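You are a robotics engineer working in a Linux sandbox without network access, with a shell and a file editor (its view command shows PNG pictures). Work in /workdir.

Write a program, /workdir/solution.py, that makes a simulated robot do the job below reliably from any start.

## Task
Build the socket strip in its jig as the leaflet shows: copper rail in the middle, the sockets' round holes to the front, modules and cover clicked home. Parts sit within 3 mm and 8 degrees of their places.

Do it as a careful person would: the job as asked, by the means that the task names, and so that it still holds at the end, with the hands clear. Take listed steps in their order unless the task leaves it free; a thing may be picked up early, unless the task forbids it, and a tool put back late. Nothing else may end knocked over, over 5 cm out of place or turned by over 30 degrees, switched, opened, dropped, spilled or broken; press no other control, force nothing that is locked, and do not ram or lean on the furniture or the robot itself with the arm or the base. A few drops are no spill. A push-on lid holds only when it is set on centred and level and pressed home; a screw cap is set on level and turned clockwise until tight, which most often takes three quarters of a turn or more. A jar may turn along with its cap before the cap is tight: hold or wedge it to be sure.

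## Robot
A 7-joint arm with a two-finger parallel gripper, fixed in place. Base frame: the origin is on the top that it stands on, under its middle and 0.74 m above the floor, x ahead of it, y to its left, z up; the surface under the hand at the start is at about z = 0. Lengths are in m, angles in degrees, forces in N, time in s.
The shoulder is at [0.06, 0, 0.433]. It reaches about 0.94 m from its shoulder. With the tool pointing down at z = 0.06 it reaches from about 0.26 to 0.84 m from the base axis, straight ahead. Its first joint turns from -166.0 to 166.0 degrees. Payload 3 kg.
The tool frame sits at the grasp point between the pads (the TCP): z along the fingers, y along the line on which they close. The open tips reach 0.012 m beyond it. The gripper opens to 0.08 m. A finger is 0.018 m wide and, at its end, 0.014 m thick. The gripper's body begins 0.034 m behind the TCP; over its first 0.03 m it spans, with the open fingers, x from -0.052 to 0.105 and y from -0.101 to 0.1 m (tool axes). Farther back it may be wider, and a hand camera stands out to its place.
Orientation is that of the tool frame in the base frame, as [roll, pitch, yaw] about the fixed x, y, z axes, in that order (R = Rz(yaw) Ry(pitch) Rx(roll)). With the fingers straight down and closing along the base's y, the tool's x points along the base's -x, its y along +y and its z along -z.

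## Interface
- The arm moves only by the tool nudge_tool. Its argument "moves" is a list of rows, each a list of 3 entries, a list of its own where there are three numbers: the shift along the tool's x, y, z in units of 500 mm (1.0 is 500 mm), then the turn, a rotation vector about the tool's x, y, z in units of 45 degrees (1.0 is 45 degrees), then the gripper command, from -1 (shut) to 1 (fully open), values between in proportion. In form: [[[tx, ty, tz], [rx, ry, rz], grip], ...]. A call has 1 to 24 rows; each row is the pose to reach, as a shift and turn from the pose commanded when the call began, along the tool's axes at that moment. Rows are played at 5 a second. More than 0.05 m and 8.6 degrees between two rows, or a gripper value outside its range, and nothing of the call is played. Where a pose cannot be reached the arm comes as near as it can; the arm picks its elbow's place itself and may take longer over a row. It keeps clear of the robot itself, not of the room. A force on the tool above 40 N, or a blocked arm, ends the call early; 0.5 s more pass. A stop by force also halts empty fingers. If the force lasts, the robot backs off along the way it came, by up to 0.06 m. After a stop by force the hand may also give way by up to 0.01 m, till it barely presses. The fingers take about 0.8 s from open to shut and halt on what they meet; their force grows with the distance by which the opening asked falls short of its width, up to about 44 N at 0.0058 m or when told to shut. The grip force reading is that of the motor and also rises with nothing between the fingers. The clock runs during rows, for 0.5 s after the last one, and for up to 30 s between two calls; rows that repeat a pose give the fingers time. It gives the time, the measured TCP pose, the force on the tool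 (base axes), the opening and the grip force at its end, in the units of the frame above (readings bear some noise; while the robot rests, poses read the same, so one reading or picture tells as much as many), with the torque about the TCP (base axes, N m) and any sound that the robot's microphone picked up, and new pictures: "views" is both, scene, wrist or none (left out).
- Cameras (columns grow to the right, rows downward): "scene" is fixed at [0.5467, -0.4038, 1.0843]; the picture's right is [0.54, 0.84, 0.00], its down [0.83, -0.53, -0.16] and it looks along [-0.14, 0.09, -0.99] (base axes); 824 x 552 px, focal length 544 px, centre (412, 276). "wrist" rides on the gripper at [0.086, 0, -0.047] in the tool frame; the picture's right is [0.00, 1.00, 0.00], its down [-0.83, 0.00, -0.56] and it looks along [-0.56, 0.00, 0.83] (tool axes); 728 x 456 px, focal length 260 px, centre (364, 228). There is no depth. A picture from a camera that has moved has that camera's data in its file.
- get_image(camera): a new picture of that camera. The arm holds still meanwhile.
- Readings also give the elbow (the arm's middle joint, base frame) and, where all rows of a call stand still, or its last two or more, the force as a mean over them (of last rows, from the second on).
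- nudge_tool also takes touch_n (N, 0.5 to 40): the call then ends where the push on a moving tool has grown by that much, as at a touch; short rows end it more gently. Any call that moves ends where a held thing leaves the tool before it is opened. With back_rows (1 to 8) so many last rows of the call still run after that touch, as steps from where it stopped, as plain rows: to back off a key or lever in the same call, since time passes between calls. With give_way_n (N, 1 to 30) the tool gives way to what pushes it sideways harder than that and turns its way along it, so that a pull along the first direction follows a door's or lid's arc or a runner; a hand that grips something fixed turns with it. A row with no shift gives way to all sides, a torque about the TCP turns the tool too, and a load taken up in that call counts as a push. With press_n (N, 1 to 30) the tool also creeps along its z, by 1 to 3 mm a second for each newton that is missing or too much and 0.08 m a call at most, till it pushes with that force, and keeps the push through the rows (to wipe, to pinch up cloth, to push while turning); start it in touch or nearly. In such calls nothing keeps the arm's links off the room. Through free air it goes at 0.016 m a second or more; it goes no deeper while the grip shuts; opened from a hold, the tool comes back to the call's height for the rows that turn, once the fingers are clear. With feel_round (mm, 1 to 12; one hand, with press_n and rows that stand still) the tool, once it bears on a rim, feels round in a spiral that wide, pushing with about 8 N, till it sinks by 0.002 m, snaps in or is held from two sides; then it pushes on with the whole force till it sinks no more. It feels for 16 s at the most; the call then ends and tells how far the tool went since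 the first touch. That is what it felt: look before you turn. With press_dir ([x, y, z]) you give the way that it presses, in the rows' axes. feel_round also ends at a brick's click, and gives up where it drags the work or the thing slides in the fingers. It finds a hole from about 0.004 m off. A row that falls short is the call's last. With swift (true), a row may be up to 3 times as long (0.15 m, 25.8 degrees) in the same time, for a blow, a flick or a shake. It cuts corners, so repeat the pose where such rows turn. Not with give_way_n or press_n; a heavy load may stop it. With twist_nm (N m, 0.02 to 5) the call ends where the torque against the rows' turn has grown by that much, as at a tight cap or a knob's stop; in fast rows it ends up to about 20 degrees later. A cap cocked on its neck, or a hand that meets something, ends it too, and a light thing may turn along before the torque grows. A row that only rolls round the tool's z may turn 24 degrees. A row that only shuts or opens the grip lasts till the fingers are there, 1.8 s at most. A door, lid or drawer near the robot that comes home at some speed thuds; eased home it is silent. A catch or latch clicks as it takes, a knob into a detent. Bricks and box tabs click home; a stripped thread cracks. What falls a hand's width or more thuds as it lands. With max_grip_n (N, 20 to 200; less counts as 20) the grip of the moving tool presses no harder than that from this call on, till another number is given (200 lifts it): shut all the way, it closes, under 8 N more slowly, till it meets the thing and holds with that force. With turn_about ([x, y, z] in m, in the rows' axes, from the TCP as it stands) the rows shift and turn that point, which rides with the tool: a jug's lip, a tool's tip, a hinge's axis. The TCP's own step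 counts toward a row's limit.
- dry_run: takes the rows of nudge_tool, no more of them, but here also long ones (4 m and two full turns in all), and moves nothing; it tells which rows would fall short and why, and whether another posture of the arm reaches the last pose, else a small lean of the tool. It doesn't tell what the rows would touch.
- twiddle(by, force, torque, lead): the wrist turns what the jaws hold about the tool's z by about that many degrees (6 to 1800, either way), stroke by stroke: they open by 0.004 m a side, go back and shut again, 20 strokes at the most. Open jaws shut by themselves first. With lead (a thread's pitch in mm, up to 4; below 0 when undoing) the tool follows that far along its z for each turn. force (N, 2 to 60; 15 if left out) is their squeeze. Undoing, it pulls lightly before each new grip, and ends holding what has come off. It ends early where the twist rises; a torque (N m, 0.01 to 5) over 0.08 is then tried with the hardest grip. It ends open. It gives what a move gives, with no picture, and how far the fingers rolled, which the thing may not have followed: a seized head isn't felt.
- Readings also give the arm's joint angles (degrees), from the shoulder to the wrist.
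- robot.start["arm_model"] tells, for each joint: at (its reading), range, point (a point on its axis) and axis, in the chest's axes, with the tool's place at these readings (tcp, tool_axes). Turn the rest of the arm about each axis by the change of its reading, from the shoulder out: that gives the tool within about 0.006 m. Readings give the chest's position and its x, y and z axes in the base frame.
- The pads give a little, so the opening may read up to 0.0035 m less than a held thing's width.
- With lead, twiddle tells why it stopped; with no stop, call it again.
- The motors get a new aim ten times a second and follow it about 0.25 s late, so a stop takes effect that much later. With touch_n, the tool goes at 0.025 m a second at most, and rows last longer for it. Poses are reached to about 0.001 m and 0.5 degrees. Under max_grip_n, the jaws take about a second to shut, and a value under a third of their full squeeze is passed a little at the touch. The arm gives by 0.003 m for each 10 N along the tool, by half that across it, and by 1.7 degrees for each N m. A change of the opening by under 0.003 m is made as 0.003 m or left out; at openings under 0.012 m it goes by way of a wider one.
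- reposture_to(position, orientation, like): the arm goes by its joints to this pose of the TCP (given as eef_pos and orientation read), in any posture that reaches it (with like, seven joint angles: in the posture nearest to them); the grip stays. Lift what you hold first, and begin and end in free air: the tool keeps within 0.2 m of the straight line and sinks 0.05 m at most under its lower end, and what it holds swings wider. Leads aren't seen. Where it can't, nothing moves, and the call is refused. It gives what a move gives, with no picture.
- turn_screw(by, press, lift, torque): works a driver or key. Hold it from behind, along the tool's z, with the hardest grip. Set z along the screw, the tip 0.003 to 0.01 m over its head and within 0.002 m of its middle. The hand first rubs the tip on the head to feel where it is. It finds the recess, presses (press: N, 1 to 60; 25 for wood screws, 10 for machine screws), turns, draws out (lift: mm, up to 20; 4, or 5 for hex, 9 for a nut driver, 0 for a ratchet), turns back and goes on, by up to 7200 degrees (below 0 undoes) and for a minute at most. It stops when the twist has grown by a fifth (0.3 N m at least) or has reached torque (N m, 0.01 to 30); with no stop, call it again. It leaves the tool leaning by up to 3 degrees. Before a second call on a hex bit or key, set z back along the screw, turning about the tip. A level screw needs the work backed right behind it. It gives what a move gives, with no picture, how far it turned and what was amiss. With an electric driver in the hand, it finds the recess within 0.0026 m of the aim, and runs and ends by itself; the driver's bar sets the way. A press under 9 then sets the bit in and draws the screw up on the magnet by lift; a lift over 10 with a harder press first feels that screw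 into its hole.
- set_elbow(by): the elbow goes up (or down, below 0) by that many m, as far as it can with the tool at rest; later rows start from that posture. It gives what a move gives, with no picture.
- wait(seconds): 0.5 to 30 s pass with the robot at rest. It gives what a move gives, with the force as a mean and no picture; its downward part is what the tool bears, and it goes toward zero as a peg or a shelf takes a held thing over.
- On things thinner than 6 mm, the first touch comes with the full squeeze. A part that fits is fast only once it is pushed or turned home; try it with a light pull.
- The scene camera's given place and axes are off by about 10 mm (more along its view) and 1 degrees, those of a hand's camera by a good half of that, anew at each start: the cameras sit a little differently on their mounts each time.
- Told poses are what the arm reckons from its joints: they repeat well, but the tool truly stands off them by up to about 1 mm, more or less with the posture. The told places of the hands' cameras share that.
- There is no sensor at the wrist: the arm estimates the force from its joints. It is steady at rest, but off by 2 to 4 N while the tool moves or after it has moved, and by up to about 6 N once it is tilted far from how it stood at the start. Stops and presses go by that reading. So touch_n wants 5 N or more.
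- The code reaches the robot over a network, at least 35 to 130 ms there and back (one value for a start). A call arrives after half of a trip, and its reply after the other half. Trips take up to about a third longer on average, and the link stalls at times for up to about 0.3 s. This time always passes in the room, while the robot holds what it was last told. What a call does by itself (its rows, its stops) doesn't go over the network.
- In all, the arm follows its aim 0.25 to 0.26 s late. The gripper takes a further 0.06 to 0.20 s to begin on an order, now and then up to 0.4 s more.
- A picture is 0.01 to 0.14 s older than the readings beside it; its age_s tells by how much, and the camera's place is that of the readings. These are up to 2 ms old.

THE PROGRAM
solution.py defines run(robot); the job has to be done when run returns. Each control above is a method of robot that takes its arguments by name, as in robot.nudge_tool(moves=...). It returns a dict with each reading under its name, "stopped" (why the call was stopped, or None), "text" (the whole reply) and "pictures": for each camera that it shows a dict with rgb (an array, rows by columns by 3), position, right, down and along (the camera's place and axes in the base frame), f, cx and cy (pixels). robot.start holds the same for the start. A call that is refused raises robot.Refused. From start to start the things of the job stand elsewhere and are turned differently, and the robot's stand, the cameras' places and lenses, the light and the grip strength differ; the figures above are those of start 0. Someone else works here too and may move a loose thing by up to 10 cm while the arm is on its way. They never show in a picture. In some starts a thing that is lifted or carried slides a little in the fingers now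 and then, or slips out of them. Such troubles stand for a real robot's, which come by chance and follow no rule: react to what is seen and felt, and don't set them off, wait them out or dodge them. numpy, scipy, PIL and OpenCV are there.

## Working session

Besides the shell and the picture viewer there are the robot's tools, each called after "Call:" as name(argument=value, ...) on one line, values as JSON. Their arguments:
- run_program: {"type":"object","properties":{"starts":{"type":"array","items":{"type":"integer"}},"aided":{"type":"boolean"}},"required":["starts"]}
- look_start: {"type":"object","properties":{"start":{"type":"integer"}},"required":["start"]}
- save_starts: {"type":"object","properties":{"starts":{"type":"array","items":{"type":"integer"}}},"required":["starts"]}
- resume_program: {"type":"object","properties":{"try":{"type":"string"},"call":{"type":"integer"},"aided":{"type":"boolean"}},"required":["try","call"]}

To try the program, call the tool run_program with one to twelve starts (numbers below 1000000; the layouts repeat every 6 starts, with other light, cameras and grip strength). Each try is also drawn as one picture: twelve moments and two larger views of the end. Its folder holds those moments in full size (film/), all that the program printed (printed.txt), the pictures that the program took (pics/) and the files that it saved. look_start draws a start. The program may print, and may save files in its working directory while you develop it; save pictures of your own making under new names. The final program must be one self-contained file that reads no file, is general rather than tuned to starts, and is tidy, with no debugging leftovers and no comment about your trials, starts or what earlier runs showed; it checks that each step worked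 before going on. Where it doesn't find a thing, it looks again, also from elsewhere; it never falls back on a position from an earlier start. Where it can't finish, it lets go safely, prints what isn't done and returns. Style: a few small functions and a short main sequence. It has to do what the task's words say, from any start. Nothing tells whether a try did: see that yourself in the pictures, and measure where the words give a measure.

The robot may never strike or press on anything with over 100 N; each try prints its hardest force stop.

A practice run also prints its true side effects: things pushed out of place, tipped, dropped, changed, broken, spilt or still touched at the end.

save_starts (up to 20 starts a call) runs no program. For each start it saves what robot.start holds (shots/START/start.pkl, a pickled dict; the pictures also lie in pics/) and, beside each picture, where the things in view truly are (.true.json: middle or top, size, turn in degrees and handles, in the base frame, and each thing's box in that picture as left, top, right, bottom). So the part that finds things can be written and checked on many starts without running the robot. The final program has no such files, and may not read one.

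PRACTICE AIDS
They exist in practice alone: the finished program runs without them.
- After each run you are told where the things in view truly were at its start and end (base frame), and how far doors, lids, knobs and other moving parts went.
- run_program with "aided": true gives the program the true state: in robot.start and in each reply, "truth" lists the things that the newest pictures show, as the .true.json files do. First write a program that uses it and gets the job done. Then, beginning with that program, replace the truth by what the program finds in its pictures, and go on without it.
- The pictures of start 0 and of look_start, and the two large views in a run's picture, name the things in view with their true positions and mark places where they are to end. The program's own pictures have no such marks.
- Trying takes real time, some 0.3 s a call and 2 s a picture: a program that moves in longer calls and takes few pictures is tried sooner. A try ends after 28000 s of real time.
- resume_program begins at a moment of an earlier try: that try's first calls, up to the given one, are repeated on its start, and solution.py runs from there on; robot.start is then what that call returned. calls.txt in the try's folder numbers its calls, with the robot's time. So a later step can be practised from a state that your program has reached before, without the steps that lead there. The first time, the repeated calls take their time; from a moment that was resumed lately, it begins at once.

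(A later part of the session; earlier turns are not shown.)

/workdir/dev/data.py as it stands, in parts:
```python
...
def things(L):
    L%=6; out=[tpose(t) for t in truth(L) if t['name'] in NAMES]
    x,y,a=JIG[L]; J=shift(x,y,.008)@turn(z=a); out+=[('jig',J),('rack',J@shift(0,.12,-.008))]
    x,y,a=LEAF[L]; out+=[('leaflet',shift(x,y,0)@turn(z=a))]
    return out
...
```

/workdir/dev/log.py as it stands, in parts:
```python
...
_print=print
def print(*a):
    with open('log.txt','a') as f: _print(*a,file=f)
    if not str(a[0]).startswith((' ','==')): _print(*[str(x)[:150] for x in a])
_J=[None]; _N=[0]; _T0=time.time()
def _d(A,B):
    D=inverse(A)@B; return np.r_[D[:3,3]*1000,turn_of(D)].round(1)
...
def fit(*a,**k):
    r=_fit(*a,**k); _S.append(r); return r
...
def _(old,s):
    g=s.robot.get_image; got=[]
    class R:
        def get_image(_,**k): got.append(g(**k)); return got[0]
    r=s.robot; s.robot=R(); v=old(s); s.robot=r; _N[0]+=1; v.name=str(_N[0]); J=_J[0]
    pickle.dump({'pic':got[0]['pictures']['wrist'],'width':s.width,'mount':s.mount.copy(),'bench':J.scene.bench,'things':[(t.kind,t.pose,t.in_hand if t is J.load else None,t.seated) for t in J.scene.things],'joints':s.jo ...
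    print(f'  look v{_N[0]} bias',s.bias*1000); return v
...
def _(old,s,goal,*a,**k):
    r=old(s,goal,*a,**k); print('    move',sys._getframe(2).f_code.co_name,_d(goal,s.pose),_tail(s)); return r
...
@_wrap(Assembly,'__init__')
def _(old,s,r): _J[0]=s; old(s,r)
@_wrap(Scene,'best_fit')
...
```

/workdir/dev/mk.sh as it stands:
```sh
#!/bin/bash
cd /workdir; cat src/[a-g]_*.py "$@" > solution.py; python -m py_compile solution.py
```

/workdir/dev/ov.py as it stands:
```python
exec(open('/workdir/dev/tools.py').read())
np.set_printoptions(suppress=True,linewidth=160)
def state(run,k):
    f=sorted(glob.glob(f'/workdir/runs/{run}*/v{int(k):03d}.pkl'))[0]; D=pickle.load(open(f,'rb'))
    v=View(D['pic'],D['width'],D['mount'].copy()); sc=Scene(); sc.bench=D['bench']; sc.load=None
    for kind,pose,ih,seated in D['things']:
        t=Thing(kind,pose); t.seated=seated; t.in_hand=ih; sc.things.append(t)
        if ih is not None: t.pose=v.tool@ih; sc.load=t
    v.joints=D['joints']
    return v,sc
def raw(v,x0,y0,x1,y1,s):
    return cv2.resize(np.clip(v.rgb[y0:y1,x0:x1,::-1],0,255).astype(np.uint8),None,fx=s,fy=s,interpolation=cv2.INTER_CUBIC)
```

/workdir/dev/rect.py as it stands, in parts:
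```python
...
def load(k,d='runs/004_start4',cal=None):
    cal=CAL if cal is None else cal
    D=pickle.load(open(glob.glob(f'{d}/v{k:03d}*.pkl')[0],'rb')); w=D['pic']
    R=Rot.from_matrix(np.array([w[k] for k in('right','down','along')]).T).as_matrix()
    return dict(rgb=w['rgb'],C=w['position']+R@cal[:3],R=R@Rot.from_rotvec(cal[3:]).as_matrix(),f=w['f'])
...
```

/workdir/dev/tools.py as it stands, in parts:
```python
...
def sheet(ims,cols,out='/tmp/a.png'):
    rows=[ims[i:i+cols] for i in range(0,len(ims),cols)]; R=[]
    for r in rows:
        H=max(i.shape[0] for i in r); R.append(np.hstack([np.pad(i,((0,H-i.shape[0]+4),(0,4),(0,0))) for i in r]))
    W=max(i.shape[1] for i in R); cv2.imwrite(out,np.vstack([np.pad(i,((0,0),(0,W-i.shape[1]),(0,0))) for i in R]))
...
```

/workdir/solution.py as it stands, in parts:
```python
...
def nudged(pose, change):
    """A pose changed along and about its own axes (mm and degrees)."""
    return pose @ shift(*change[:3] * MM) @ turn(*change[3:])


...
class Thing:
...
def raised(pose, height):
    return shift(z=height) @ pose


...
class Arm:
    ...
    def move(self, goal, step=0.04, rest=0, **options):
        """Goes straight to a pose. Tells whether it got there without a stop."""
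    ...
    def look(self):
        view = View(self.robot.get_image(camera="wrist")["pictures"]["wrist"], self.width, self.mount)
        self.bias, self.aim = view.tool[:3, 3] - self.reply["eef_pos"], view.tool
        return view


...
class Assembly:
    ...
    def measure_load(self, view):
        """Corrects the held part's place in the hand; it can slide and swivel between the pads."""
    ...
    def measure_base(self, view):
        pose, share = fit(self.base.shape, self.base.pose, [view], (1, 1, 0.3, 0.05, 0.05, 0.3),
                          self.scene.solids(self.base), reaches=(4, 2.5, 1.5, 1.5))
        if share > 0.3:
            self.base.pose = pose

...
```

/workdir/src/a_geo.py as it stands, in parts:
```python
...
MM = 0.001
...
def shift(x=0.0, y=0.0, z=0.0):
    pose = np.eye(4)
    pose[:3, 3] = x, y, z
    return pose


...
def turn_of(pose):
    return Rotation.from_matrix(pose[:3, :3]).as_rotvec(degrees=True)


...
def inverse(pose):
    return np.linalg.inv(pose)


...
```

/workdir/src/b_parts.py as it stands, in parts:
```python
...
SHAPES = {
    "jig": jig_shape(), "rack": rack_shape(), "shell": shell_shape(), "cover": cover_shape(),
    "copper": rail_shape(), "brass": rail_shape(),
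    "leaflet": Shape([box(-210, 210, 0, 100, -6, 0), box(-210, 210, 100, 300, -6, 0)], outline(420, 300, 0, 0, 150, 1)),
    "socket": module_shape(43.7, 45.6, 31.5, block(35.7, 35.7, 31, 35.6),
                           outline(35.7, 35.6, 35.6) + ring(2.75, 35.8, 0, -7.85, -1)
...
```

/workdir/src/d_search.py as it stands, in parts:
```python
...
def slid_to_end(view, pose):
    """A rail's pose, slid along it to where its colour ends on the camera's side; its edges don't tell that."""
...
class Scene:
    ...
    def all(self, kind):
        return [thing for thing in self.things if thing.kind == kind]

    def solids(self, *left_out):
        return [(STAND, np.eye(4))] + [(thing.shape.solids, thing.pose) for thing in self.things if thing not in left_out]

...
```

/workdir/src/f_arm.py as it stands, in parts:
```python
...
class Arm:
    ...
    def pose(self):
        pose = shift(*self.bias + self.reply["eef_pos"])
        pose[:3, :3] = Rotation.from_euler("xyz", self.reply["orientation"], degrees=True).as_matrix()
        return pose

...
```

```bash
cd /workdir; f(){ cut -c1-150 $1 | grep -v 'swing\|move take\|move grip\|move let_go\| look' ; }; f runs/017_start12/log.txt | sed -n '/== copper/,$p' | head -75; echo; f runs/017_start13/log.txt | sed -n '/== copper/,$p'
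```

```text
== copper real 178s
  plan copper (449.9,-49.8,6.0) yaw -0.1 tilt 0.0 (180, 0, 0, -25)  0s
  find copper [0.71] (450.8,-49.0,6.0) yaw 0.0 tilt 0.0 [ 0.9  0.8  0.  -0.  -0.   0.1] 1s
  end 4.3
  load [ 3.8  0.2  0.1  0.   0.  -0.1] [(0.6, [-0.5, 0.2, 0.1, 0.0, 0.0, -0.1]), (0.61, [-1.1, 0.3, 1.2, -0.0, 0.9, -0.0])]
  base [-0.1  0.4  0.  -0.  -0.  -0. ] 0.74
    move insert [ 0.5 -0.1 -0.3 -0.   0.   0. ] t105 F[0.6, -1.4, 3.0] w3.4 g36.5
    move insert [-0.1  0.  -1.   0.1  0.   0. ] t107 F[1.3, -2.1, 1.4] w3.4 g36.5
  base [ 0.3 -0.1 -0.1 -0.   0.   0. ] 0.7
  end -0.5
  sits copper [-0.1 -0.1  0.7 -0.2  0.1 -0.1] 0.7
== brass real 202s
  plan brass (447.6,-109.0,6.0) yaw -0.1 tilt 0.0 (180, 0, 0, -25)  0s
  find brass [0.71] (455.9,-108.4,6.0) yaw -0.1 tilt 0.0 [ 8.3  0.6  0.   0.  -0.  -0. ] 1s
  end -15.8
  load [-15.7   0.2  -0.   -0.   -0.   -0.1] [(0.52, [0.1, 0.2, -0.0, -0.0, -0.0, -0.1]), (0.52, [-6.9, -0.2, 3.3, -0.0, 1.9, -0.5])]
  base [-0.2  0.1 -0.   0.  -0.  -0.1] 0.65
    move insert [ 0.2 -0.2 -0.2  0.  -0.2  0.2] t123 F[1.0, -2.1, 1.3] w3.4 g36.9
    move insert [ 0.3 -0.1 -3.6  0.  -0.1  0.2] t125 F[1.1, 0.7, 3.4] w3.4 g37.2 stopped=stopped in row 4: the force on the tool changed by as much as
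    move insert [ 0.6  0.4  0.1  0.  -0.1 -0.3] t126 F[0.2, 0.4, 0.9] w3.4 g37.1
brass: it didn't go in
  end 1.0
  load [ 0.1  0.1  0.1 -0.   0.   0.1] [(0.59, [-0.9, 0.1, 0.1, -0.0, 0.0, 0.1]), (0.52, [-1.9, -0.1, 1.0, -0.0, 2.2, -0.1])]
  base [-0. -0. -0.  0. -0. -0.] 0.64
    move insert [ 0.4 -0.4  0.   0.  -0.1  0. ] t128 F[-0.6, 0.2, 3.4] w3.4 g37.1
    move insert [ 0.3 -0.5 -3.7  0.  -0.1  0. ] t131 F[-0.3, -1.9, 3.5] w3.4 g37.3 stopped=stopped in row 4: the force on the tool changed by as much 
    move insert [ 0.6  0.1  0.8  0.  -0.1  0. ] t132 F[-0.2, 1.8, 0.8] w3.4 g37.6
brass: it didn't go in
  end 0.5
  load [-0.  -0.   0.1 -0.   0.   0. ] [(0.57, [-0.5, -0.0, 0.1, -0.0, 0.0, 0.0]), (0.56, [-1.1, -0.0, 1.6, -0.0, 0.3, -0.0])]
  base [ 0.3 -0.3  0.   0.  -0.  -0. ] 0.64
    move insert [ 0.  -0.6  0.3  0.1 -0.1  0. ] t134 F[-0.5, 1.7, 1.7] w3.4 g36.8
    move insert [-0.1 -0.4 -3.7  0.1 -0.1  0. ] t136 F[-0.7, -0.3, 2.2] w3.4 g36.7 stopped=stopped in row 4: the force on the tool changed by as much 
    move insert [ 0.5 -0.2  0.8  0.1 -0.1  0. ] t137 F[0.1, 1.0, 1.3] w3.4 g36.3
brass: it didn't go in
  end 0.0
  load [-0.   0.   0.1 -0.1  0.   0. ] [(0.57, [-0.0, 0.0, 0.1, -0.1, 0.0, 0.0]), (0.54, [-2.1, -0.0, 0.9, -0.0, 1.6, -0.0])]
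  base [ 0.  0.  0.  0. -0.  0.] 0.63
    move insert [ 0.6  0.3 -0.1  0.1 -0.   0. ] t140 F[0.1, 0.7, 2.9] w3.4 g37.3
    move insert [-0.2 -0.3 -3.7  0.1 -0.   0. ] t142 F[-1.3, 1.8, 3.9] w3.4 g36.6 stopped=stopped in row 4: the force on the tool changed by as much a
    move insert [ 0.6  0.4  0.5  0.1 -0.   0. ] t143 F[0.8, -0.6, 1.8] w3.4 g36.6
brass: it didn't go in
  end 0.5
  load [-0.   0.   0.1 -0.   0.  -0. ] [(0.59, [-0.5, 0.0, 0.1, -0.0, 0.0, -0.0]), (0.58, [-2.6, -0.0, 1.1, -0.0, 0.9, -0.0])]
  base [-0.   0.1 -0.   0.  -0.   0. ] 0.65
    move insert [ 0.  -0.4  0.2  0.1 -0.   0.1] t145 F[0.0, 1.1, 1.1] w3.4 g36.5
    move insert [ 0.  -0.5 -3.7  0.1 -0.   0.1] t148 F[0.0, -0.7, 3.8] w3.4 g36.7 stopped=stopped in row 4: the force on the tool changed by as much a
    move insert [-0.4  0.8  0.6  0.1 -0.   0.1] t149 F[1.1, -0.9, 1.3] w3.4 g37.4
brass: it didn't go in
  end 0.5
  load [ 0.  -0.   0.1 -0.   0.  -0. ] [(0.59, [-0.5, -0.0, 0.1, -0.0, 0.0, -0.0]), (0.54, [-2.0, -0.0, 1.0, -0.0, 1.5, -0.0])]
  base [-0.  -0.1  0.2 -0.  -0.   0. ] 0.62
    move insert [-0.   0.3 -0.6  0.2  0.   0.1] t151 F[-0.4, -1.1, 1.1] w3.4 g36.6
    move insert [-0.3  0.1 -4.3  0.2  0.   0.1] t153 F[1.2, -1.4, 1.5] w3.4 g36.6 stopped=stopped in row 4: the force on the tool changed by as much a
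    move insert [ 0.5 -0.5 -0.2  0.2  0.   0.1] t154 F[0.6, -2.0, 0.6] w3.4 g37.1
brass: it didn't go in
  end 0.5
  load [-0.  -0.   0.1 -0.   0.  -0. ] [(0.58, [-0.5, -0.0, 0.1, -0.0, 0.0, -0.0]), (0.54, [-2.0, -0.0, 1.0, -0.0, 1.2, -0.0])]
  base [ 0.   0.  -0.1  0.  -0.  -0. ] 0.64
    move insert [ 0.  -0.4  0.8  0.2  0.   0.1] t156 F[1.2, -0.6, 1.3] w3.4 g37.2
    move insert [ 0.5 -0.3 -3.5  0.2  0.   0.1] t159 F[0.0, 0.4, 2.7] w3.4 g36.6 stopped=stopped in row 4: the force on the tool changed by as much as
    move insert [ 0.  -0.4 -0.5  0.2  0.   0.1] t160 F[0.3, 0.0, 0.7] w3.4 g37.1
brass: it didn't go in
  end 0.5
  load [-0.  0.  0. -0.  0.  0.] [(0.59, [-0.5, 0.0, 0.0, -0.0, 0.0, 0.0]), (0.54, [-1.9, -0.1, 1.4, 0.0, 0.2, -0.1])]
  base [-0.   0.  -0.1  0.  -0.   0. ] 0.66
    move insert [0.7 0.2 0.6 0.2 0.1 0.1] t162 F[-0.6, -0.2, 1.9] w3.4 g37.2
    move insert [ 0.4 -0.1 -3.9  0.2  0.1  0.1] t164 F[-0.3, 0.0, 2.4] w3.4 g37.0 stopped=stopped in row 4: the force on the tool changed by as much a
    move insert [ 0.7 -0.4  0.2 -0.2 -0.2  0.1] t165 F[0.1, -0.3, 1.0] w3.4 g36.5
brass: it didn't go in
  end 0.5
  load [ 0.  -0.   0.1 -0.   0.  -0. ] [(0.6, [-0.5, -0.0, 0.1, -0.0, 0.0, -0.0]), (0.57, [-1.9, -0.0, 0.5, -0.0, 1.1, -0.0])]
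  base [-0.   0.3  0.   0.  -0.  -0. ] 0.66
    move insert [-0.  -0.2  0.1  0.2 -0.   0. ] t168 F[1.2, -0.8, 0.2] w3.4 g36.8
    move insert [ 0.8  0.1 -3.3  0.2 -0.   0. ] t170 F[-0.1, 0.0, 0.9] w3.4 g36.7 stopped=stopped in row 4: the force on the tool changed by as much a

== copper real 179s
  plan copper (49.0,-450.8,6.0) yaw 90.0 tilt 0.0 (180, 0, 0, -25)  0s
  find copper [0.57] (48.6,-447.1,6.0) yaw 90.0 tilt 0.0 [ 3.7  0.5 -0.  -0.   0.   0. ] 1s
  end -2.3
  load [-1.8 -0.4  0.1  0.1  0.  -0.1] [(0.57, [0.4, -0.4, 0.1, 0.1, 0.0, -0.1]), (0.53, [1.2, -0.1, 2.1, 0.0, -0.5, -0.0])]
  base [-0.2 -0.   0.  -0.   0.   0. ] 0.73
    move insert [ 0.   0.8 -0.5  0.  -0.  -0. ] t112 F[-0.8, -0.6, 2.4] w3.2 g38.7
    move insert [ 0.4  0.8 -0.9  0.  -0.   0.1] t114 F[0.4, 1.0, 3.6] w3.2 g37.9
  base [-0.6  0.2  0.  -0.   0.   0. ] 0.66
  end 6.7
! sits copper [-0.3  0.4  0.8 -0.2  0.1  0. ] 0.55
Not finished: the copper isn't in its place.
    move run [-1.1 -0.9 -0.2 -0.   0.1  0.1] t118 F[0.0, -0.6, 1.4] w13.3 g0.0
```

```bash
cd /workdir; f(){ cut -c1-150 $1 | grep -v 'swing\|move take\|move grip\|move let_go' ; }; f runs/017_start12/log.txt | sed -n '/== copper/,$p' | grep -n 'look\|==' | tr '\n' ' ' | sed 's/bias \[[^]]*\]//g'; echo;  f runs/017_start12/log.txt | sed -n '/== copper/,$p' | sed -n '88,150p'; grep -n 'look' runs/017_start13/log.txt | tail -3; grep -m1 -A3 'stopped in row 4' runs/017_start12/log.txt | cut -c1-600
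```

```text
1:== copper real 178s 3:  look v15  5:  look v16  11:  look v17  15:== brass real 202s 17:  look v18  19:  look v19  27:  look v20  35:  look v21  43:  look v22  51:  look v23  59:  look v24  67:  look v25  75:  look v26  83:  look v27  91:  look v28  97:  look v29  101:== brass real 292s 103:  look v30  105:  look v31  111:  look v32  115:== socket real 313s 117:  look v33  119:  look v34  134:  look v35  151:  look v36  167:  look v37  183:  look v38  199:  look v39  215:  look v40  231:  look v41  254:  look v42  270:  look v43  
    move insert [ 0.8  0.1 -3.3  0.2 -0.   0. ] t170 F[-0.1, 0.0, 0.9] w3.4 g36.7 stopped=stopped in row 4: the force on the tool changed by as much a
    move insert [-0.5 -0.4  0.3 -0.5  0.3  0. ] t171 F[-2.0, 0.3, 0.2] w3.4 g36.6
brass: it didn't go in
  look v28 bias [0.5 1.  0.3]
  end 0.2
  load [-0.2 -0.   0.   0.   0.  -0. ] [(0.58, [-0.4, -0.0, 0.0, 0.0, 0.0, -0.0]), (0.56, [-1.1, -0.1, 0.4, -0.0, 0.9, -0.0])]
  base [-0.3 -0.3 -0.   0.  -0.  -0.1] 0.68
    move insert [ 0.2 -0.2  0.3  0.2  0.  -0.1] t173 F[0.7, -1.4, 1.7] w3.4 g36.6
    move insert [-0.2 -0.4  0.1  0.2  0.  -0.1] t175 F[2.7, -0.3, 1.3] w3.4 g37.1
  look v29 bias [0.8 0.9 0.6]
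  base [ 0.1 -0.2  0.1  0.  -0.  -0. ] 0.73
  end 0.2
  sits brass [-0.3 -0.3  1.2 -0.1  0.1  0.1] 0.64
== brass real 292s
  plan brass (451.9,-79.0,6.0) yaw -0.0 tilt 0.0 (180, 0, 0, -25)  0s
  look v30 bias [0.5 0.8 0.2]
  find brass [0.72] (453.8,-78.4,6.0) yaw 0.0 tilt 0.0 [ 1.9  0.6  0.  -0.  -0.   0.1] 1s
  look v31 bias [0.5 1.1 0.5]
  end 0.5
  load [ 0.3  0.   0.1 -0.1  0.  -0.2] [(0.55, [-0.2, 0.0, 0.1, -0.1, 0.0, -0.2]), (0.62, [-2.3, -0.0, 2.9, -0.2, -0.3, -0.2])]
  base [-0.1  0.1  0.  -0.  -0.   0. ] 0.76
    move insert [-0.1  0.7  0.4  0.2 -0.1  0.1] t191 F[-0.1, 1.5, 1.0] w3.4 g36.7
    move insert [-0.4  0.7 -0.5  0.2  0.2  0.2] t193 F[0.6, -0.3, 3.6] w3.4 g37.2
  look v32 bias [0.8 0.4 0.5]
  base [ 0.1 -0.3 -0.1 -0.  -0.  -0. ] 0.73
  end -0.5
  sits brass [ 0.6  0.5  1.  -0.2  0.1  0. ] 0.62
== socket real 313s
  plan socket (50.5,-294.2,0.0) yaw -15.0 tilt 0.0 (180, 8, 0, 0)  1s
  look v33 bias [0.7 0.9 0.3]
  find socket [0.69] (52.1,-292.4,-0.0) yaw -15.0 tilt 0.0 [ 1.1  2.1 -0.   0.  -0.  -0.1] 2s
  look v34 bias [0.4 0.8 0.6]
  load [ 0.1  0.3  0.2  0.   0.2 -0.1] [(0.6, [0.1, 0.3, 0.2, 0.0, 0.2, -0.1]), (0.6, [-0.1, 0.3, 0.2, -0.0, 0.4, -0.1])]
  base [-0.   0.3 -0.  -0.  -0.   0. ] 0.76
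    move insert [ 0.2 -0.2 -0.  -0.   0.3  0.2] t217 F[0.7, -0.3, 2.8] w45.4 g37.2
    move push_home [-0.  -0.1 -1.4 -0.   0.2  0.2] t219 F[1.4, 1.0, 4.9] w45.4 g36.8
    move push_home [-0.  -0.  -2.5 -0.   0.3  0.2] t220 F[1.2, 2.3, 8.0] w45.4 g37.1
    move push_home [ 0.2 -0.1 -4.   0.1  0.3  0.3] t221 F[0.5, 1.5, 11.6] w45.4 g36.5
    move push_home [ 0.1 -0.1 -5.6  0.2  0.5  0.3] t222 F[0.0, 4.8, 18.4] w45.4 g36.6
    move push_home [-0.2 -0.1 -7.2  0.3  0.6  0.3] t223 F[-0.8, 5.4, 22.0] w45.4 g36.7
    move push_home [-0.2 -0.2 -8.8  0.4  0.4  0.3] t223 F[-2.4, 6.2, 27.3] w45.4 g36.8
    move push_home [ -0.   -0.2 -10.6   0.4   0.3   0.3] t224 F[-2.0, 5.6, 30.2] w45.4 g37.2
    move push_home [ -0.3   0.1 -11.6   0.4  -0.    0.1] t225 F[-3.7, 6.4, 33.7] w45.4 g37.2
    move push_home [ -0.3   0.1 -12.6   0.4  -0.1  -0.2] t226 F[-4.8, 7.4, 37.9] w45.4 g37.0
    move insert [ 0.7 -0.1  0.3 -0.   0.5  0.2] t227 F[-0.7, 0.1, -0.7] w45.4 g37.0 heard=snap
socket: it didn't go in
  look v35 bias [0.4 1.  0.2]
  load [-0.3  0.   1.5 -0.   0.1  0. ] [(0.47, [-0.3, 0.0, 1.5, -0.0, 0.1, 0.0]), (0.45, [-4.9, -0.0, 4.1, 0.0, 1.7, 0.1])]
  base [-0.4 -0.5 -0.1  0.   0.  -0.3] 0.11
    move insert [ 0.5 -0.2 -0.5  0.  -0.5 -0.3] t229 F[1.2, 0.4, -0.5] w45.4 g36.7
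    move push_home [ 0.1 -0.5 -0.2  0.  -0.7 -0.3] t232 F[1.9, -0.3, 0.2] w45.4 g36.5
    move push_home [ 0.3 -0.9 -0.8  0.  -0.7 -0.3] t232 F[1.4, -0.3, 1.1] w45.4 g37.2
    move push_home [ 0.3 -0.2 -1.9  0.1 -0.7 -0.2] t233 F[0.9, 1.1, 4.9] w45.4 g37.0
    move push_home [-0.3 -0.1 -0.3  0.  -0.7 -0.2] t234 F[2.7, 0.1, 0.2] w45.4 g36.2
    move push_home [-0.  -0.1 -2.2  0.1 -0.7 -0.2] t235 F[1.2, 0.3, 5.0] w45.4 g36.6
    move push_home [ 0.1  0.2 -3.9  0.  -0.6 -0.3] t236 F[0.6, 0.5, 10.0] w45.4 g36.9
    move push_home [ 0.3  0.1 -5.7  0.  -0.6 -0.3] t236 F[-1.8, 1.5, 17.4] w45.4 g36.9
    move push_home [ 0.4  0.1 -7.6  0.  -0.6 -0.3] t237 F[-3.3, 2.2, 22.9] w45.4 g36.5
    move push_home [ 0.5  0.1 -9.6  0.  -0.6 -0.3] t238 F[-5.2, 3.1, 29.3] w45.4 g37.0
    move push_home [  0.5   0.1 -11.5   0.   -0.6  -0.3] t239 F[-7.1, 3.9, 34.8] w45.4 g37.1
    move push_home [  0.6   0.  -13.4  -0.1  -0.7  -0.3] t240 F[-6.3, 6.4, 37.8] w45.4 g36.6
    move insert [ 0.5  0.1  0.6  0.1 -0.4 -0.3] t241 F[0.5, 0.7, -0.2] w45.4 g36.2
socket: it didn't go in
70:  look v15 bias [-0.8 -0.6  0.4]
77:  look v16 bias [-0.9 -1.1  0.3]
85:  look v17 bias [-0.9 -0.6  0.3]
    move insert [ 0.3 -0.1 -3.6  0.  -0.1  0.2] t125 F[1.1, 0.7, 3.4] w3.4 g37.2 stopped=stopped in row 4: the force on the tool changed by as much as was asked; the commanded pose now lies on the row's line, as far along as the tool got
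    move insert [ 0.6  0.4  0.1  0.  -0.1 -0.3] t126 F[0.2, 0.4, 0.9] w3.4 g37.1
brass: it didn't go in
    swing [-24.  30.  -0. 144.  -0.   6. -25.] off 1.0 z83 t127 F[1.5, 0.3, 4.2] w3.4 g37.2
```

```bash
cd /workdir; head -8 runs/017_start12/calls.txt | cut -c1-200; grep -c get_image runs/017_start12/calls.txt; python - <<'E'
import pickle,glob
for f in sorted(glob.glob('/workdir/runs/010_start3/v0*.pkl'))[3:4]:
    D=pickle.load(open(f,'rb')); print(D.get('truth')[:2])
E
f(){ cut -c1-150 $1 | grep -v 'swing\|move take\|move grip\|move let_go\| look' ; }; f runs/017_start14/log.txt | sed -n '/== socket/,$p' | sed 's/move push_home//' | cut -c1-110 | head -120
```

```text
1 1.2 s nudge_tool
2 5.3 s reposture_to
3 5.4 s get_image
4 9.8 s reposture_to
5 10.0 s get_image
6 13.0 s reposture_to
7 13.2 s get_image
8 15.5 s reposture_to
43
[{'name': 'bottom shell', 'centre': [0.458, -0.2, 0.015], 'size': [0.353, 0.058, 0.013], 'yaw': 0.0, 'tilt': 0, 'foot_top_z': [0.008, 0.021]}, {'name': 'brass rail', 'centre': [0.45, -0.08, 0.013], 'size': [0.195, 0.004, 0.013], 'yaw': 0.0, 'tilt': 0, 'foot_top_z': [0.006, 0.019]}]
== socket real 232s
  plan socket (130.9,-246.5,0.0) yaw -5.4 tilt 0.0 (90, 15, 0, 0) via 5s
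  find socket [0.57] (130.4,-247.1,-0.0) yaw -5.8 tilt 0.0 [-0.5 -0.7 -0.   0.  -0.  -0.4] 4s
    move set_down [ 0.4  0.6  0.9  0.   0.  -0.1] t164 F[0.3, -0.3, -0.2] w43.7 g36.7
    move set_down [ 0.5  0.  -0.5  0.   0.1 -0. ] t165 F[0.7, 0.4, 0.0] w43.7 g36.9 stopped=stopped in row 3: 
  plan socket (168.5,-364.3,-0.4) yaw 2.1 tilt 0.1 (180, 0, 0, 0)  0s
  find socket [0.66] (169.0,-364.5,-0.4) yaw 2.0 tilt 0.1 [ 0.5 -0.3  0.  -0.  -0.  -0.1] 2s
  load [ 0.7 -0.1  0.3  0.   0.1 -0.1] [(0.56, [0.7, -0.1, 0.3, 0.0, 0.1, -0.1]), (0.56, [0.6, -0.1, 0.3, 0.0,
  base [-0.  -0.3  0.1  0.   0.  -0.2] 0.74
    move insert [-0.2 -0.3  0.2  0.1 -0.1  0.1] t184 F[-0.4, -0.6, -2.1] w45.4 g36.9
     [-0.2 -0.4 -1.4  0.1 -0.1  0.1] t186 F[0.1, 1.1, 3.5] w45.4 g36.7
     [-0.6 -0.4 -2.6  0.1 -0.1  0.1] t186 F[-0.6, 1.0, 6.1] w45.4 g36.8
     [-0.8 -0.4 -4.2  0.   0.1  0.1] t187 F[-1.3, 1.2, 10.1] w45.4 g36.2
     [-0.8 -0.5 -6.1  0.   0.1  0.1] t188 F[0.6, 3.2, 15.7] w45.4 g37.3
     [-1.3 -0.2 -7.3  0.1  0.1  0.1] t189 F[-0.5, 2.0, 19.6] w45.4 g37.3
     [-1.5 -0.3 -8.9  0.  -0.   0.1] t190 F[-0.5, 4.6, 24.3] w45.4 g36.2
     [ -1.7  -0.4 -10.7   0.   -0.2   0.1] t190 F[-2.2, 6.0, 31.0] w45.4 g36.7
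     [ -1.8  -0.5 -12.5   0.1  -0.3   0.1] t191 F[-3.1, 7.1, 36.1] w45.4 g37.2
    move insert [ 0.6 -0.3  0.   0.  -0.1  0.1] t192 F[0.7, -0.9, -0.9] w45.4 g36.7
socket: it didn't go in
  load [-1.1 -0.   0.5  0.   2.4 -0.1] [(0.37, [-0.2, -0.0, 0.5, -0.0, 0.2, -0.1]), (0.56, [-1.1, -0.0, 0.5, 0
  base [-0.4 -0.4  0.   0.  -0.   0.3] 0.71
    move insert [ 0.3  1.3  0.1 -0.1  0.3  0. ] t195 F[1.2, -0.8, 0.1] w45.4 g36.5
     [-0.2  0.6 -1.  -0.1  0.2  0. ] t196 F[0.4, 0.6, 3.7] w45.4 g36.8
     [-0.7  0.6 -2.2 -0.1  0.2  0. ] t197 F[0.2, 1.1, 6.6] w45.4 g36.3
     [-0.9  0.6 -3.8 -0.   0.3  0. ] t198 F[0.9, 0.8, 10.5] w45.4 g36.5
     [-0.9  0.6 -5.6 -0.   0.5  0. ] t199 F[0.1, 1.7, 16.6] w45.4 g36.4
     [-1.1  0.6 -7.4 -0.   0.5  0. ] t200 F[-0.2, 2.2, 19.3] w45.4 g36.8
     [-1.5  0.5 -8.6 -0.   0.4  0. ] t200 F[-1.6, 3.4, 24.9] w45.4 g37.4
     [ -1.6   0.4 -10.5  -0.    0.3   0. ] t201 F[-1.5, 6.1, 28.9] w45.4 g36.9
     [ -1.8   0.3 -12.4  -0.    0.1   0. ] t202 F[-3.0, 7.5, 34.6] w45.4 g36.8
    move insert [ 0.1  1.2 -0.1 -0.1  0.3  0. ] t203 F[1.5, 0.1, 0.1] w45.4 g36.4
socket: it didn't go in
  load [-0.9 -0.   0.4  0.   2.1 -0.1] [(0.4, [-0.2, -0.0, 0.3, -0.0, 0.2, -0.0]), (0.57, [-0.9, -0.0, 0.4, 0.
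  base [ 0.2  1.1 -0.  -0.  -0.   0. ] 0.73
    move insert [ 0.2 -0.5  0.  -0.1  0.3  0.1] t206 F[-0.3, -0.2, -0.7] w45.4 g36.4
     [-0.2 -0.4 -1.3  0.1 -0.2  0. ] t208 F[1.8, 0.5, 3.1] w45.4 g36.9
     [-0.  -0.2 -2.5  0.2 -0.2  0. ] t208 F[1.4, 0.4, 4.2] w45.4 g37.0
     [-0.4 -0.3 -4.   0.2  0.   0.1] t209 F[0.2, 1.6, 10.4] w45.4 g36.3
     [-0.6 -0.3 -5.9  0.2  0.2  0.1] t210 F[-0.8, 2.5, 15.6] w45.4 g36.4
     [-1.2 -0.7 -7.3  0.1  0.2  0. ] t211 F[-0.7, 3.1, 19.6] w45.4 g36.6
     [-1.7 -0.4 -8.4  0.5  0.   0. ] t212 F[-1.4, 5.9, 22.8] w45.4 g37.0
     [ -1.9  -0.4 -10.1   0.7  -0.1   0. ] t212 F[-0.6, 5.2, 25.9] w45.4 g37.2
     [ -2.1  -0.4 -11.9   0.8  -0.2   0. ] t213 F[-1.6, 6.4, 31.2] w45.4 g37.1
    move insert [1.  0.2 0.3 0.2 0.  0.1] t214 F[0.4, -0.4, -1.1] w45.4 g37.1
socket: it didn't go in
  load [-1.1 -0.   0.5 -0.1  2.1  0. ] [(0.39, [0.2, -0.1, 1.0, -0.0, 0.2, -0.0]), (0.55, [-1.1, -0.0, 0.5, -0
  base [-0.1 -0.2 -0.   0.   0.   0. ] 0.71
    move insert [ 0.  -0.4  0.5 -0.2  0.1  0.2] t217 F[1.2, 0.7, -1.1] w45.4 g37.2
     [-0.2 -0.3 -1.6 -0.2  0.   0.2] t219 F[-0.5, -0.6, 4.2] w45.4 g36.6
     [-0.6 -0.3 -3.  -0.2  0.   0.2] t220 F[-1.1, 0.0, 7.9] w45.4 g36.4
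     [-0.8 -0.2 -4.2  0.   0.3  0.1] t220 F[-1.6, 0.7, 12.3] w45.4 g36.8
     [-1.1 -0.2 -5.9  0.1  0.5  0.1] t221 F[-2.5, 2.1, 17.7] w45.4 g36.8
     [-1.4 -0.1 -7.7  0.3  0.5  0.1] t222 F[-1.4, 2.1, 22.4] w45.4 g37.2
     [-1.6 -0.2 -9.4  0.5  0.6  0.1] t223 F[-2.4, 3.2, 28.5] w45.4 g36.8
     [-1.  -0.5 -6.3 -0.1 -0.3  0.1] t224 F[-2.0, 2.5, 17.0] w45.4 g37.0 heard=snap
  base [ 0.3 -0.4 -0.1  0.   0.  -0. ] 0.71
  sits socket [ 0.4  0.1 -0.5  0.1  0.  -0. ] 0.65
== socket real 362s
  plan socket (257.1,-99.3,-0.0) yaw 31.4 tilt 0.0 (90, 25, 0, 0) via 4s
  find socket [0.59] (256.6,-100.0,-0.0) yaw 31.2 tilt 0.0 [-0.8 -0.4 -0.   0.   0.  -0.3] 3s
    move set_down [ 0.7  0.8 -0.4  0.3 -0.3 -0.2] t250 F[-0.9, 0.7, -0.8] w43.7 g36.6
    move set_down [ 0.3  0.8 -1.2  0.3 -0.3 -0.2] t251 F[-0.1, -1.1, 2.0] w43.7 g36.8
  plan socket (169.2,-365.0,0.2) yaw 2.4 tilt 0.4 (180, 0, 0, 0)  0s
  find socket [0.67] (169.3,-364.9,-0.0) yaw 2.6 tilt 0.0 [ 0.   0.1 -0.2  0.3 -0.2  0.2] 2s
  load [ 0.4 -0.1 -0.1  0.   0.2  0. ] [(0.53, [0.4, -0.1, -0.1, 0.0, 0.2, 0.0]), (0.53, [0.3, -0.1, -0.2, 0.0
  base [-0.   0.2  0.1 -0.   0.  -0. ] 0.77
    move insert [-0.2 -0.1  0.6  0.3 -0.1  0.2] t272 F[0.8, -0.1, -0.8] w45.4 g37.3
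     [-0.   0.2 -0.9  0.3 -0.1  0.2] t274 F[-1.0, 1.6, 4.4] w45.4 g37.0
     [-0.5  0.2 -2.4  0.3 -0.1  0.2] t274 F[-1.7, 2.3, 7.7] w45.4 g36.9
     [-0.7  0.  -3.   0.2 -0.1  0.1] t275 F[-2.8, 2.6, 11.0] w45.4 g36.0
     [-0.7  0.  -4.5  0.3 -0.2  0.1] t276 F[-1.7, 2.2, 13.6] w45.4 g37.0
     [-0.7  0.  -2.5  0.3 -0.2  0.2] t277 F[0.2, 1.0, 9.6] w45.4 g36.8 heard=snap
  base [ 0.  -0.1 -0.1  0.  -0.   0. ] 0.64
  sits socket [ 0.5  0.1 -0.1 -0.1 -0.8 -0.2] 0.67
== socket real 423s
  plan socket (41.0,-204.7,0.0) yaw 7.9 tilt 0.0 (90, 35, 0, 0) via 4s
  find socket [0.67] (40.2,-205.6,-0.0) yaw 8.0 tilt 0.0 [-0.9 -0.8 -0.   0.   0.   0.1] 3s
socket: it slipped out
    move install [ 0.7 -0.1 -0.1  0.  -0.  -0. ] t298 F[-0.8, 0.7, 0.1] w0.0 g26.8
  plan socket (39.8,-205.7,-0.1) yaw 8.0 tilt 0.1 (90, 35, 0, 0) via 4s
  find socket [0.59] (40.7,-255.7,-0.0) yaw 4.0 tilt 0.0 [ -6.1 -49.6   0.2  -0.1  -0.   -4. ] 3s
  plan socket (40.7,-255.7,-0.0) yaw 4.0 tilt 0.0 (90, 15, 0, 0) via 5s
  find socket [0.55] (40.7,-255.6,-0.0) yaw 4.0 tilt 0.0 [-0.   0.  -0.   0.   0.  -0.1] 3s
    move set_down [-0.5 -0.5 -0.2  0.2 -0.1 -0. ] t327 F[0.4, -0.2, -0.8] w43.5 g37.1
    move set_down [ 0.1 -0.4 -1.1  0.2 -0.1  0. ] t329 F[1.0, -0.6, 0.1] w43.5 g37.1 stopped=stopped in row 3:
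  plan socket (168.0,-365.0,0.1) yaw 2.1 tilt 0.2 (180, 0, 0, 0)  0s
  find socket [0.62] (168.1,-365.4,-0.0) yaw 2.2 tilt 0.0 [ 0.  -0.4 -0.1  0.1 -0.2  0.2] 2s
  load [-0.2 -0.1 -0.7 -0.   0.1  0. ] [(0.54, [-0.2, -0.1, -0.7, -0.0, 0.1, 0.0]), (0.54, [-0.0, -0.1, -0.9, 
  base [ 0.   0.5  0.   0.   0.  -0. ] 0.66
    move insert [-0.  -0.3  0.3  0.1  0.1  0. ] t350 F[0.3, 0.4, -1.5] w45.4 g36.3
     [-0.1 -0.3 -1.3  0.1  0.1  0. ] t352 F[0.0, 1.7, 3.5] w45.4 g37.3
     [-0.8 -0.3 -2.4  0.1  0.1  0. ] t353 F[-1.8, 2.2, 6.4] w45.4 g36.8
     [-1.  -0.3 -3.3  0.1  0.   0. ] t354 F[-1.2, 1.5, 7.8] w45.4 g36.4
     [-1.  -0.1 -4.3  0.1  0.  -0.1] t354 F[-2.1, 2.5, 12.1] w45.4 g37.5
     [-1.1 -0.5 -2.6  0.1  0.  -0.1] t355 F[-0.9, 1.7, 7.7] w45.4 g36.6 heard=snap
  base [ 0.  -0.3  0.   0.   0.  -0.1] 0.55
  sits socket [ 0.9  0.   0.  -0.2 -0.7 -0.1] 0.67
== socket real 527s
  plan socket (146.4,-151.2,-0.0) yaw -6.2 tilt 0.0 (90, 55, 0, 0) via 3s
  find socket [0.56] (145.7,-152.1,-0.0) yaw -6.4 tilt 0.0 [-0.6 -1.   0.   0.  -0.  -0.1] 2s
    move set_down [ 1.1  0.3 -0.6 -0.  -0.1  0.1] t380 F[0.4, 0.4, 0.0] w44.0 g36.9
    move set_down [ 1.   0.3 -0.4 -0.  -0.1  0.1] t381 F[-0.8, -0.7, 2.1] w44.0 g36.8
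  plan socket (168.8,-364.5,0.1) yaw 2.0 tilt 0.1 (180, 0, 0, 0)  0s
  find socket [0.64] (168.6,-364.3,-0.0) yaw 2.0 tilt 0.0 [-0.1  0.2 -0.1  0.1 -0.1  0. ] 2s
  load [-0.2 -0.1 -0.7  0.   0.1  0.1] [(0.53, [-0.2, -0.1, -0.7, 0.0, 0.1, 0.1]), (0.54, [-0.2, -0.1, -0.8, 0
  base [ 0.   0.5  0.   0.  -0.   0. ] 0.57
    move insert [ 0.6 -0.4 -0.2  0.2 -0.2  0.2] t404 F[0.6, 0.6, -0.4] w45.4 g36.7
     [-0.  -0.4 -1.5  0.2 -0.2  0.2] t406 F[1.4, 0.3, 3.1] w45.4 g37.2
     [-0.2 -0.3 -2.2  0.2 -0.2  0.2] t406 F[0.0, 0.8, 6.2] w45.4 g37.0
     [-0.4 -0.2 -3.5  0.2 -0.3  0.2] t407 F[0.9, -0.2, 7.9] w45.4 g37.1
     [-0.2 -0.5 -4.8  0.2 -0.3  0.2] t408 F[-0.1, 0.5, 10.9] w45.4 g36.6
     [-0.4 -0.4 -6.2  0.2 -0.2  0.2] t409 F[-1.7, 1.1, 15.0] w45.4 g37.0
     [-0.6 -0.3 -4.   0.1 -0.1  0.2] t410 F[0.0, 0.3, 10.6] w45.4 g37.1 heard=snap
  base [ 0.  0.  0.  0. -0.  0.] 0.5
  sits socket [-0.3 -0.2  0.4 -0.1 -0.2 -0.3] 0.67
== charger real 604s
  plan charger (544.1,-143.6,0.0) yaw -8.1 tilt 0.0 (180, 0, 0, 0)  0s
  find charger [0.63] (544.2,-143.5,0.0) yaw -7.5 tilt 0.0 [ 0.1  0.1 -0.   0.  -0.   0.6] 1s
  load [-0.3 -0.1  0.1 -0.  -0.1  0.1] [(0.53, [-0.3, -0.1, 0.1, -0.0, -0.1, 0.1]), (0.58, [-0.5, -0.2, 0.9, -
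```

```bash
cd /workdir; grep -n 'look\|==' runs/017_start14/log.txt | sed 's/bias \[[^]]*\]//g' | tr '\n' ' ' | cut -c1-1500; echo; sed -n '/plan socket (41.0/,/slipped/p' runs/017_start14/log.txt | cut -c1-200; cat > /tmp/t3.py <<'E'
exec(open('/workdir/dev/ov.py').read())
ims=[]
for run,k in (('016',23),('017_start12',32),('017_start14',int(sys.argv[1]))):
    v,sc=state(run,k); ims.append(raw(v,264,0,464,300,2.4))
    sh=sc.all('shell')[0]; sh.pose=fit(sh.shape,sh.pose,[v],(1,1,.3,.05,.05,.3),sc.solids(sh),reaches=(4,2.5,1.5,1.5))[0]
    for y in (0,15,-15):
        P=sh.pose@shift(33.5*MM,y*MM,4*MM); p,s=fit(SHAPES['brass'],P,[v],(0,2,1,5,1,1),[(sh.shape.solids,sh.pose)],reaches=(4,2.5,1.5,1.5)); D=inverse(P)@slid_to_end(v,p); print(run,y,(D[:3,3]*1000).round(1),turn_of(D).round(1),round(s,2))
sheet(ims,3)
E
OMP_NUM_THREADS=1 python /tmp/t3.py 23
```

```text
4:  look v1  7:  look v2  11:  look v3  13:  look v4  15:  look v5  17:  look v6  19:  look v7  21:  look v8  24:  look v9  26:  look v10  29:  look v11  43:== shell real 118s 48:  look v12  55:  look v13  64:  look v14  67:== copper real 169s 71:  look v15  78:  look v16  86:  look v17  90:== brass real 190s 94:  look v18  101:  look v19  109:  look v20  113:== brass real 210s 117:  look v21  124:  look v22  132:  look v23  136:== socket real 232s 141:  look v24  155:  look v25  162:  look v26  177:  look v27  192:  look v28  207:  look v29  220:  look v30  223:== socket real 362s 228:  look v31  243:  look v32  251:  look v33  262:  look v34  265:== socket real 423s 270:  look v35  280:  look v36  285:  look v37  299:  look v38  307:  look v39  318:  look v40  321:== socket real 527s 328:  look v41  344:  look v42  352:  look v43  364:  look v44  367:== charger real 604s 371:  look v45  379:  look v46  391: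  look v47  394:== surge real 636s 398:  look v48  407:  look v49  417:  look v50  420:== switch real 667s 425:  look v51  434:  look v52  444:  look v53  447:== breaker real 712s 452:  look v54  469:  look v55  477:  look v56  486:  look v57  489:== boot real 777s 495:  look v58  503:  look v59  513:  look v60  516:== cover real 819s 521:  look v61  529:  look v62  541:  look v63  

  plan socket (41.0,-204.7,0.0) yaw 7.9 tilt 0.0 (90, 35, 0, 0) via 4s
    swing [-60.  29.  -3. 151.  -2.  17. -19.] off 1.0 z63 t286 F[1.2, 0.7, -0.3] w58.3 g0.1
    swing [-84.  28.  -5. 156.  -4.  31.  -4.] off 0.0 z67 t288 F[0.6, 0.5, 1.7] w58.3 g0.0
    move grip [ 0.  0.  0.  0. -0.  0.] t290 F[0.6, 0.6, 1.7] w66.4 g0.1
  look v35 bias [ 0.6 -0.7 -0. ]
  find socket [0.67] (40.2,-205.6,-0.0) yaw 8.0 tilt 0.0 [-0.9 -0.8 -0.   0.   0.   0.1] 3s
    move take [-0.1 -0.5 -0.2  0.   0.1 -0. ] t293 F[0.6, 0.1, 1.4] w56.4 g0.0
    move take [-0.2 -0.4  0.1  0.   0.1 -0. ] t296 F[0.5, -1.3, -0.5] w56.4 g0.0
    move grip [-0.1 -0.4  0.   0.   0.1 -0. ] t297 F[0.5, -1.3, -0.5] w0.0 g27.0
socket: it slipped out
016 0 [-1.5  0.   0.2] [ 0.4 -0.5 -0. ] 0.63
016 15 [29.2  0.2  0.1] [-1.  -0.3  0.3] 0.55
016 -15 [-0.7  0.   0.3] [ 0.3  0.2 -0.2] 0.55
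017_start12 0 [ 1.5 -0.6  0.5] [ 0.2  0.2 -0.1] 0.68
017_start12 15 [ 1.  -0.5 -0.3] [-1.   0.  -0.2] 0.66
017_start12 -15 [0.5 0.5 0.2] [-0.2 -0.   0. ] 0.61
017_start14 0 [0.7 0.3 0.3] [ 0.7  0.  -0. ] 0.62
017_start14 15 [25.7 -0.   0.1] [-1.5  0.1 -0.6] 0.57
017_start14 -15 [-0.5 -0.6  0.1] [ 0.7 -0.  -0.1] 0.52
```

View /tmp/a.png

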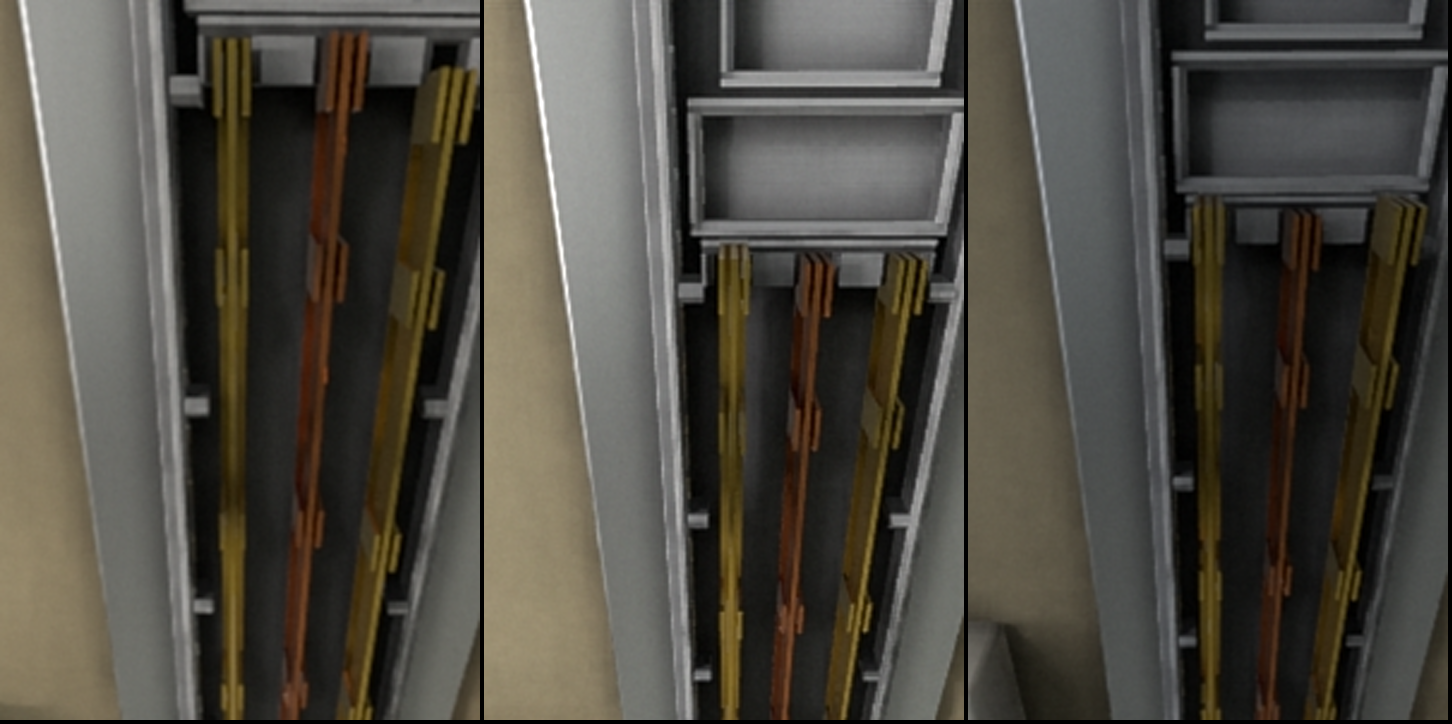

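```bash
cd /workdir; cat > dev/res.py <<'E'
"""python dev/res.py RUN K body.py : builds solution.py that resumes at look K of a run"""
import sys,glob,pickle,base64,os,re,zlib
d=sorted(glob.glob(f'/workdir/runs/{sys.argv[1]}*'))[0]; k=int(sys.argv[2]); D=pickle.load(open(f'{d}/v{k:03d}.pkl','rb')); D.pop('pic')
s=int(d.split('start')[1])
f=f'{d}/start.pkl' if os.path.exists(f'{d}/start.pkl') else f'/workdir/shots/{s}/start.pkl'
S=pickle.load(open(f,'rb')); D['start']={x:S[x] for x in ('arm_model','chest position')}
calls=[l.split()[0] for l in open(f'{d}/calls.txt') if 'get_image' in l]
open('/tmp/state.py','w').write(f'''
import base64,zlib
_D=pickle.loads(zlib.decompress(base64.b64decode({base64.b64encode(zlib.compress(pickle.dumps(D)))!r})))
def restore(robot):
    robot.start.update(_D['start']); job=Assembly(robot); job.arm.mount[:]=_D['mount']; job.scene.bench=_D['bench']; job.scene.vacant=_D.get('vacant',[])
    for kind,pose,ih,seated in _D['things']:
        t=Thing(kind,pose); t.seated=seated; t.in_hand=ih; job.scene.things.append(t)
        if ih is not None: job.load=t; job.arm.opening=0
        if kind=='jig' or kind=='shell' and seated: job.base=t
    return job
''')
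os.system(f'/workdir/dev/mk.sh dev/log.py /tmp/state.py {sys.argv[3]}'); print('try',os.path.basename(d),'call',calls[k-1])
E
python - <<'E'
p='/workdir/dev/log.py'; s=open(p).read()
s=s.replace("'bench':J.scene.bench,","'bench':J.scene.bench,'vacant':J.scene.vacant,'truth':got[0].get('truth'),")
s=s.replace("def _(old,s,r): _J[0]=s; old(s,r)","def _(old,s,r): _J[0]=s; pickle.dump({k:v for k,v in r.start.items() if k!='pictures'},open('start.pkl','wb')); old(s,r)")
open(p,'w').write(s)
E
cat > /tmp/x.py <<'E'
def run(robot):
    job=restore(robot); arm=job.arm; part=job.load; place=shift(-35.5*MM,0,4*MM)
    v=arm.look(); job.measure_load(v); job.measure_base(v)
    seat=job.base.pose@place
    out=[]
    for ch in [(0,0,0,0,0,0),(.7,0,0,0,0,0),(-.7,0,0,0,0,0),(0,.7,0,0,0,0),(0,-.7,0,0,0,0),(0,0,0,0,0,1),(0,0,0,0,0,-1),(0,0,0,1,0,0),(0,0,0,-1,0,0),(0,0,0,0,1,0),(0,0,0,0,-1,0),(1.4,0,0,0,0,0),(-1.4,0,0,0,0,0),(0,0,0,0,0,0)]:
        goal=nudged(seat,np.array(ch,float))@inverse(part.in_hand)
        arm.move(raised(goal,14*MM),rest=1); row=[]
        for h in (9,5,2):
            arm.move(raised(goal,h*MM),rest=1); row.append((_d(seat,arm.pose@part.in_hand)[:3].tolist(),arm.reply['wrist_force'][2]))
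        _print(ch,row,arm.reply.get('heard'))
        if arm.reply.get('heard'): break
        arm.move(raised(goal,14*MM))
E
python dev/res.py 017_start14 26 /tmp/x.py
```

```text
try 017_start14 call 105
```

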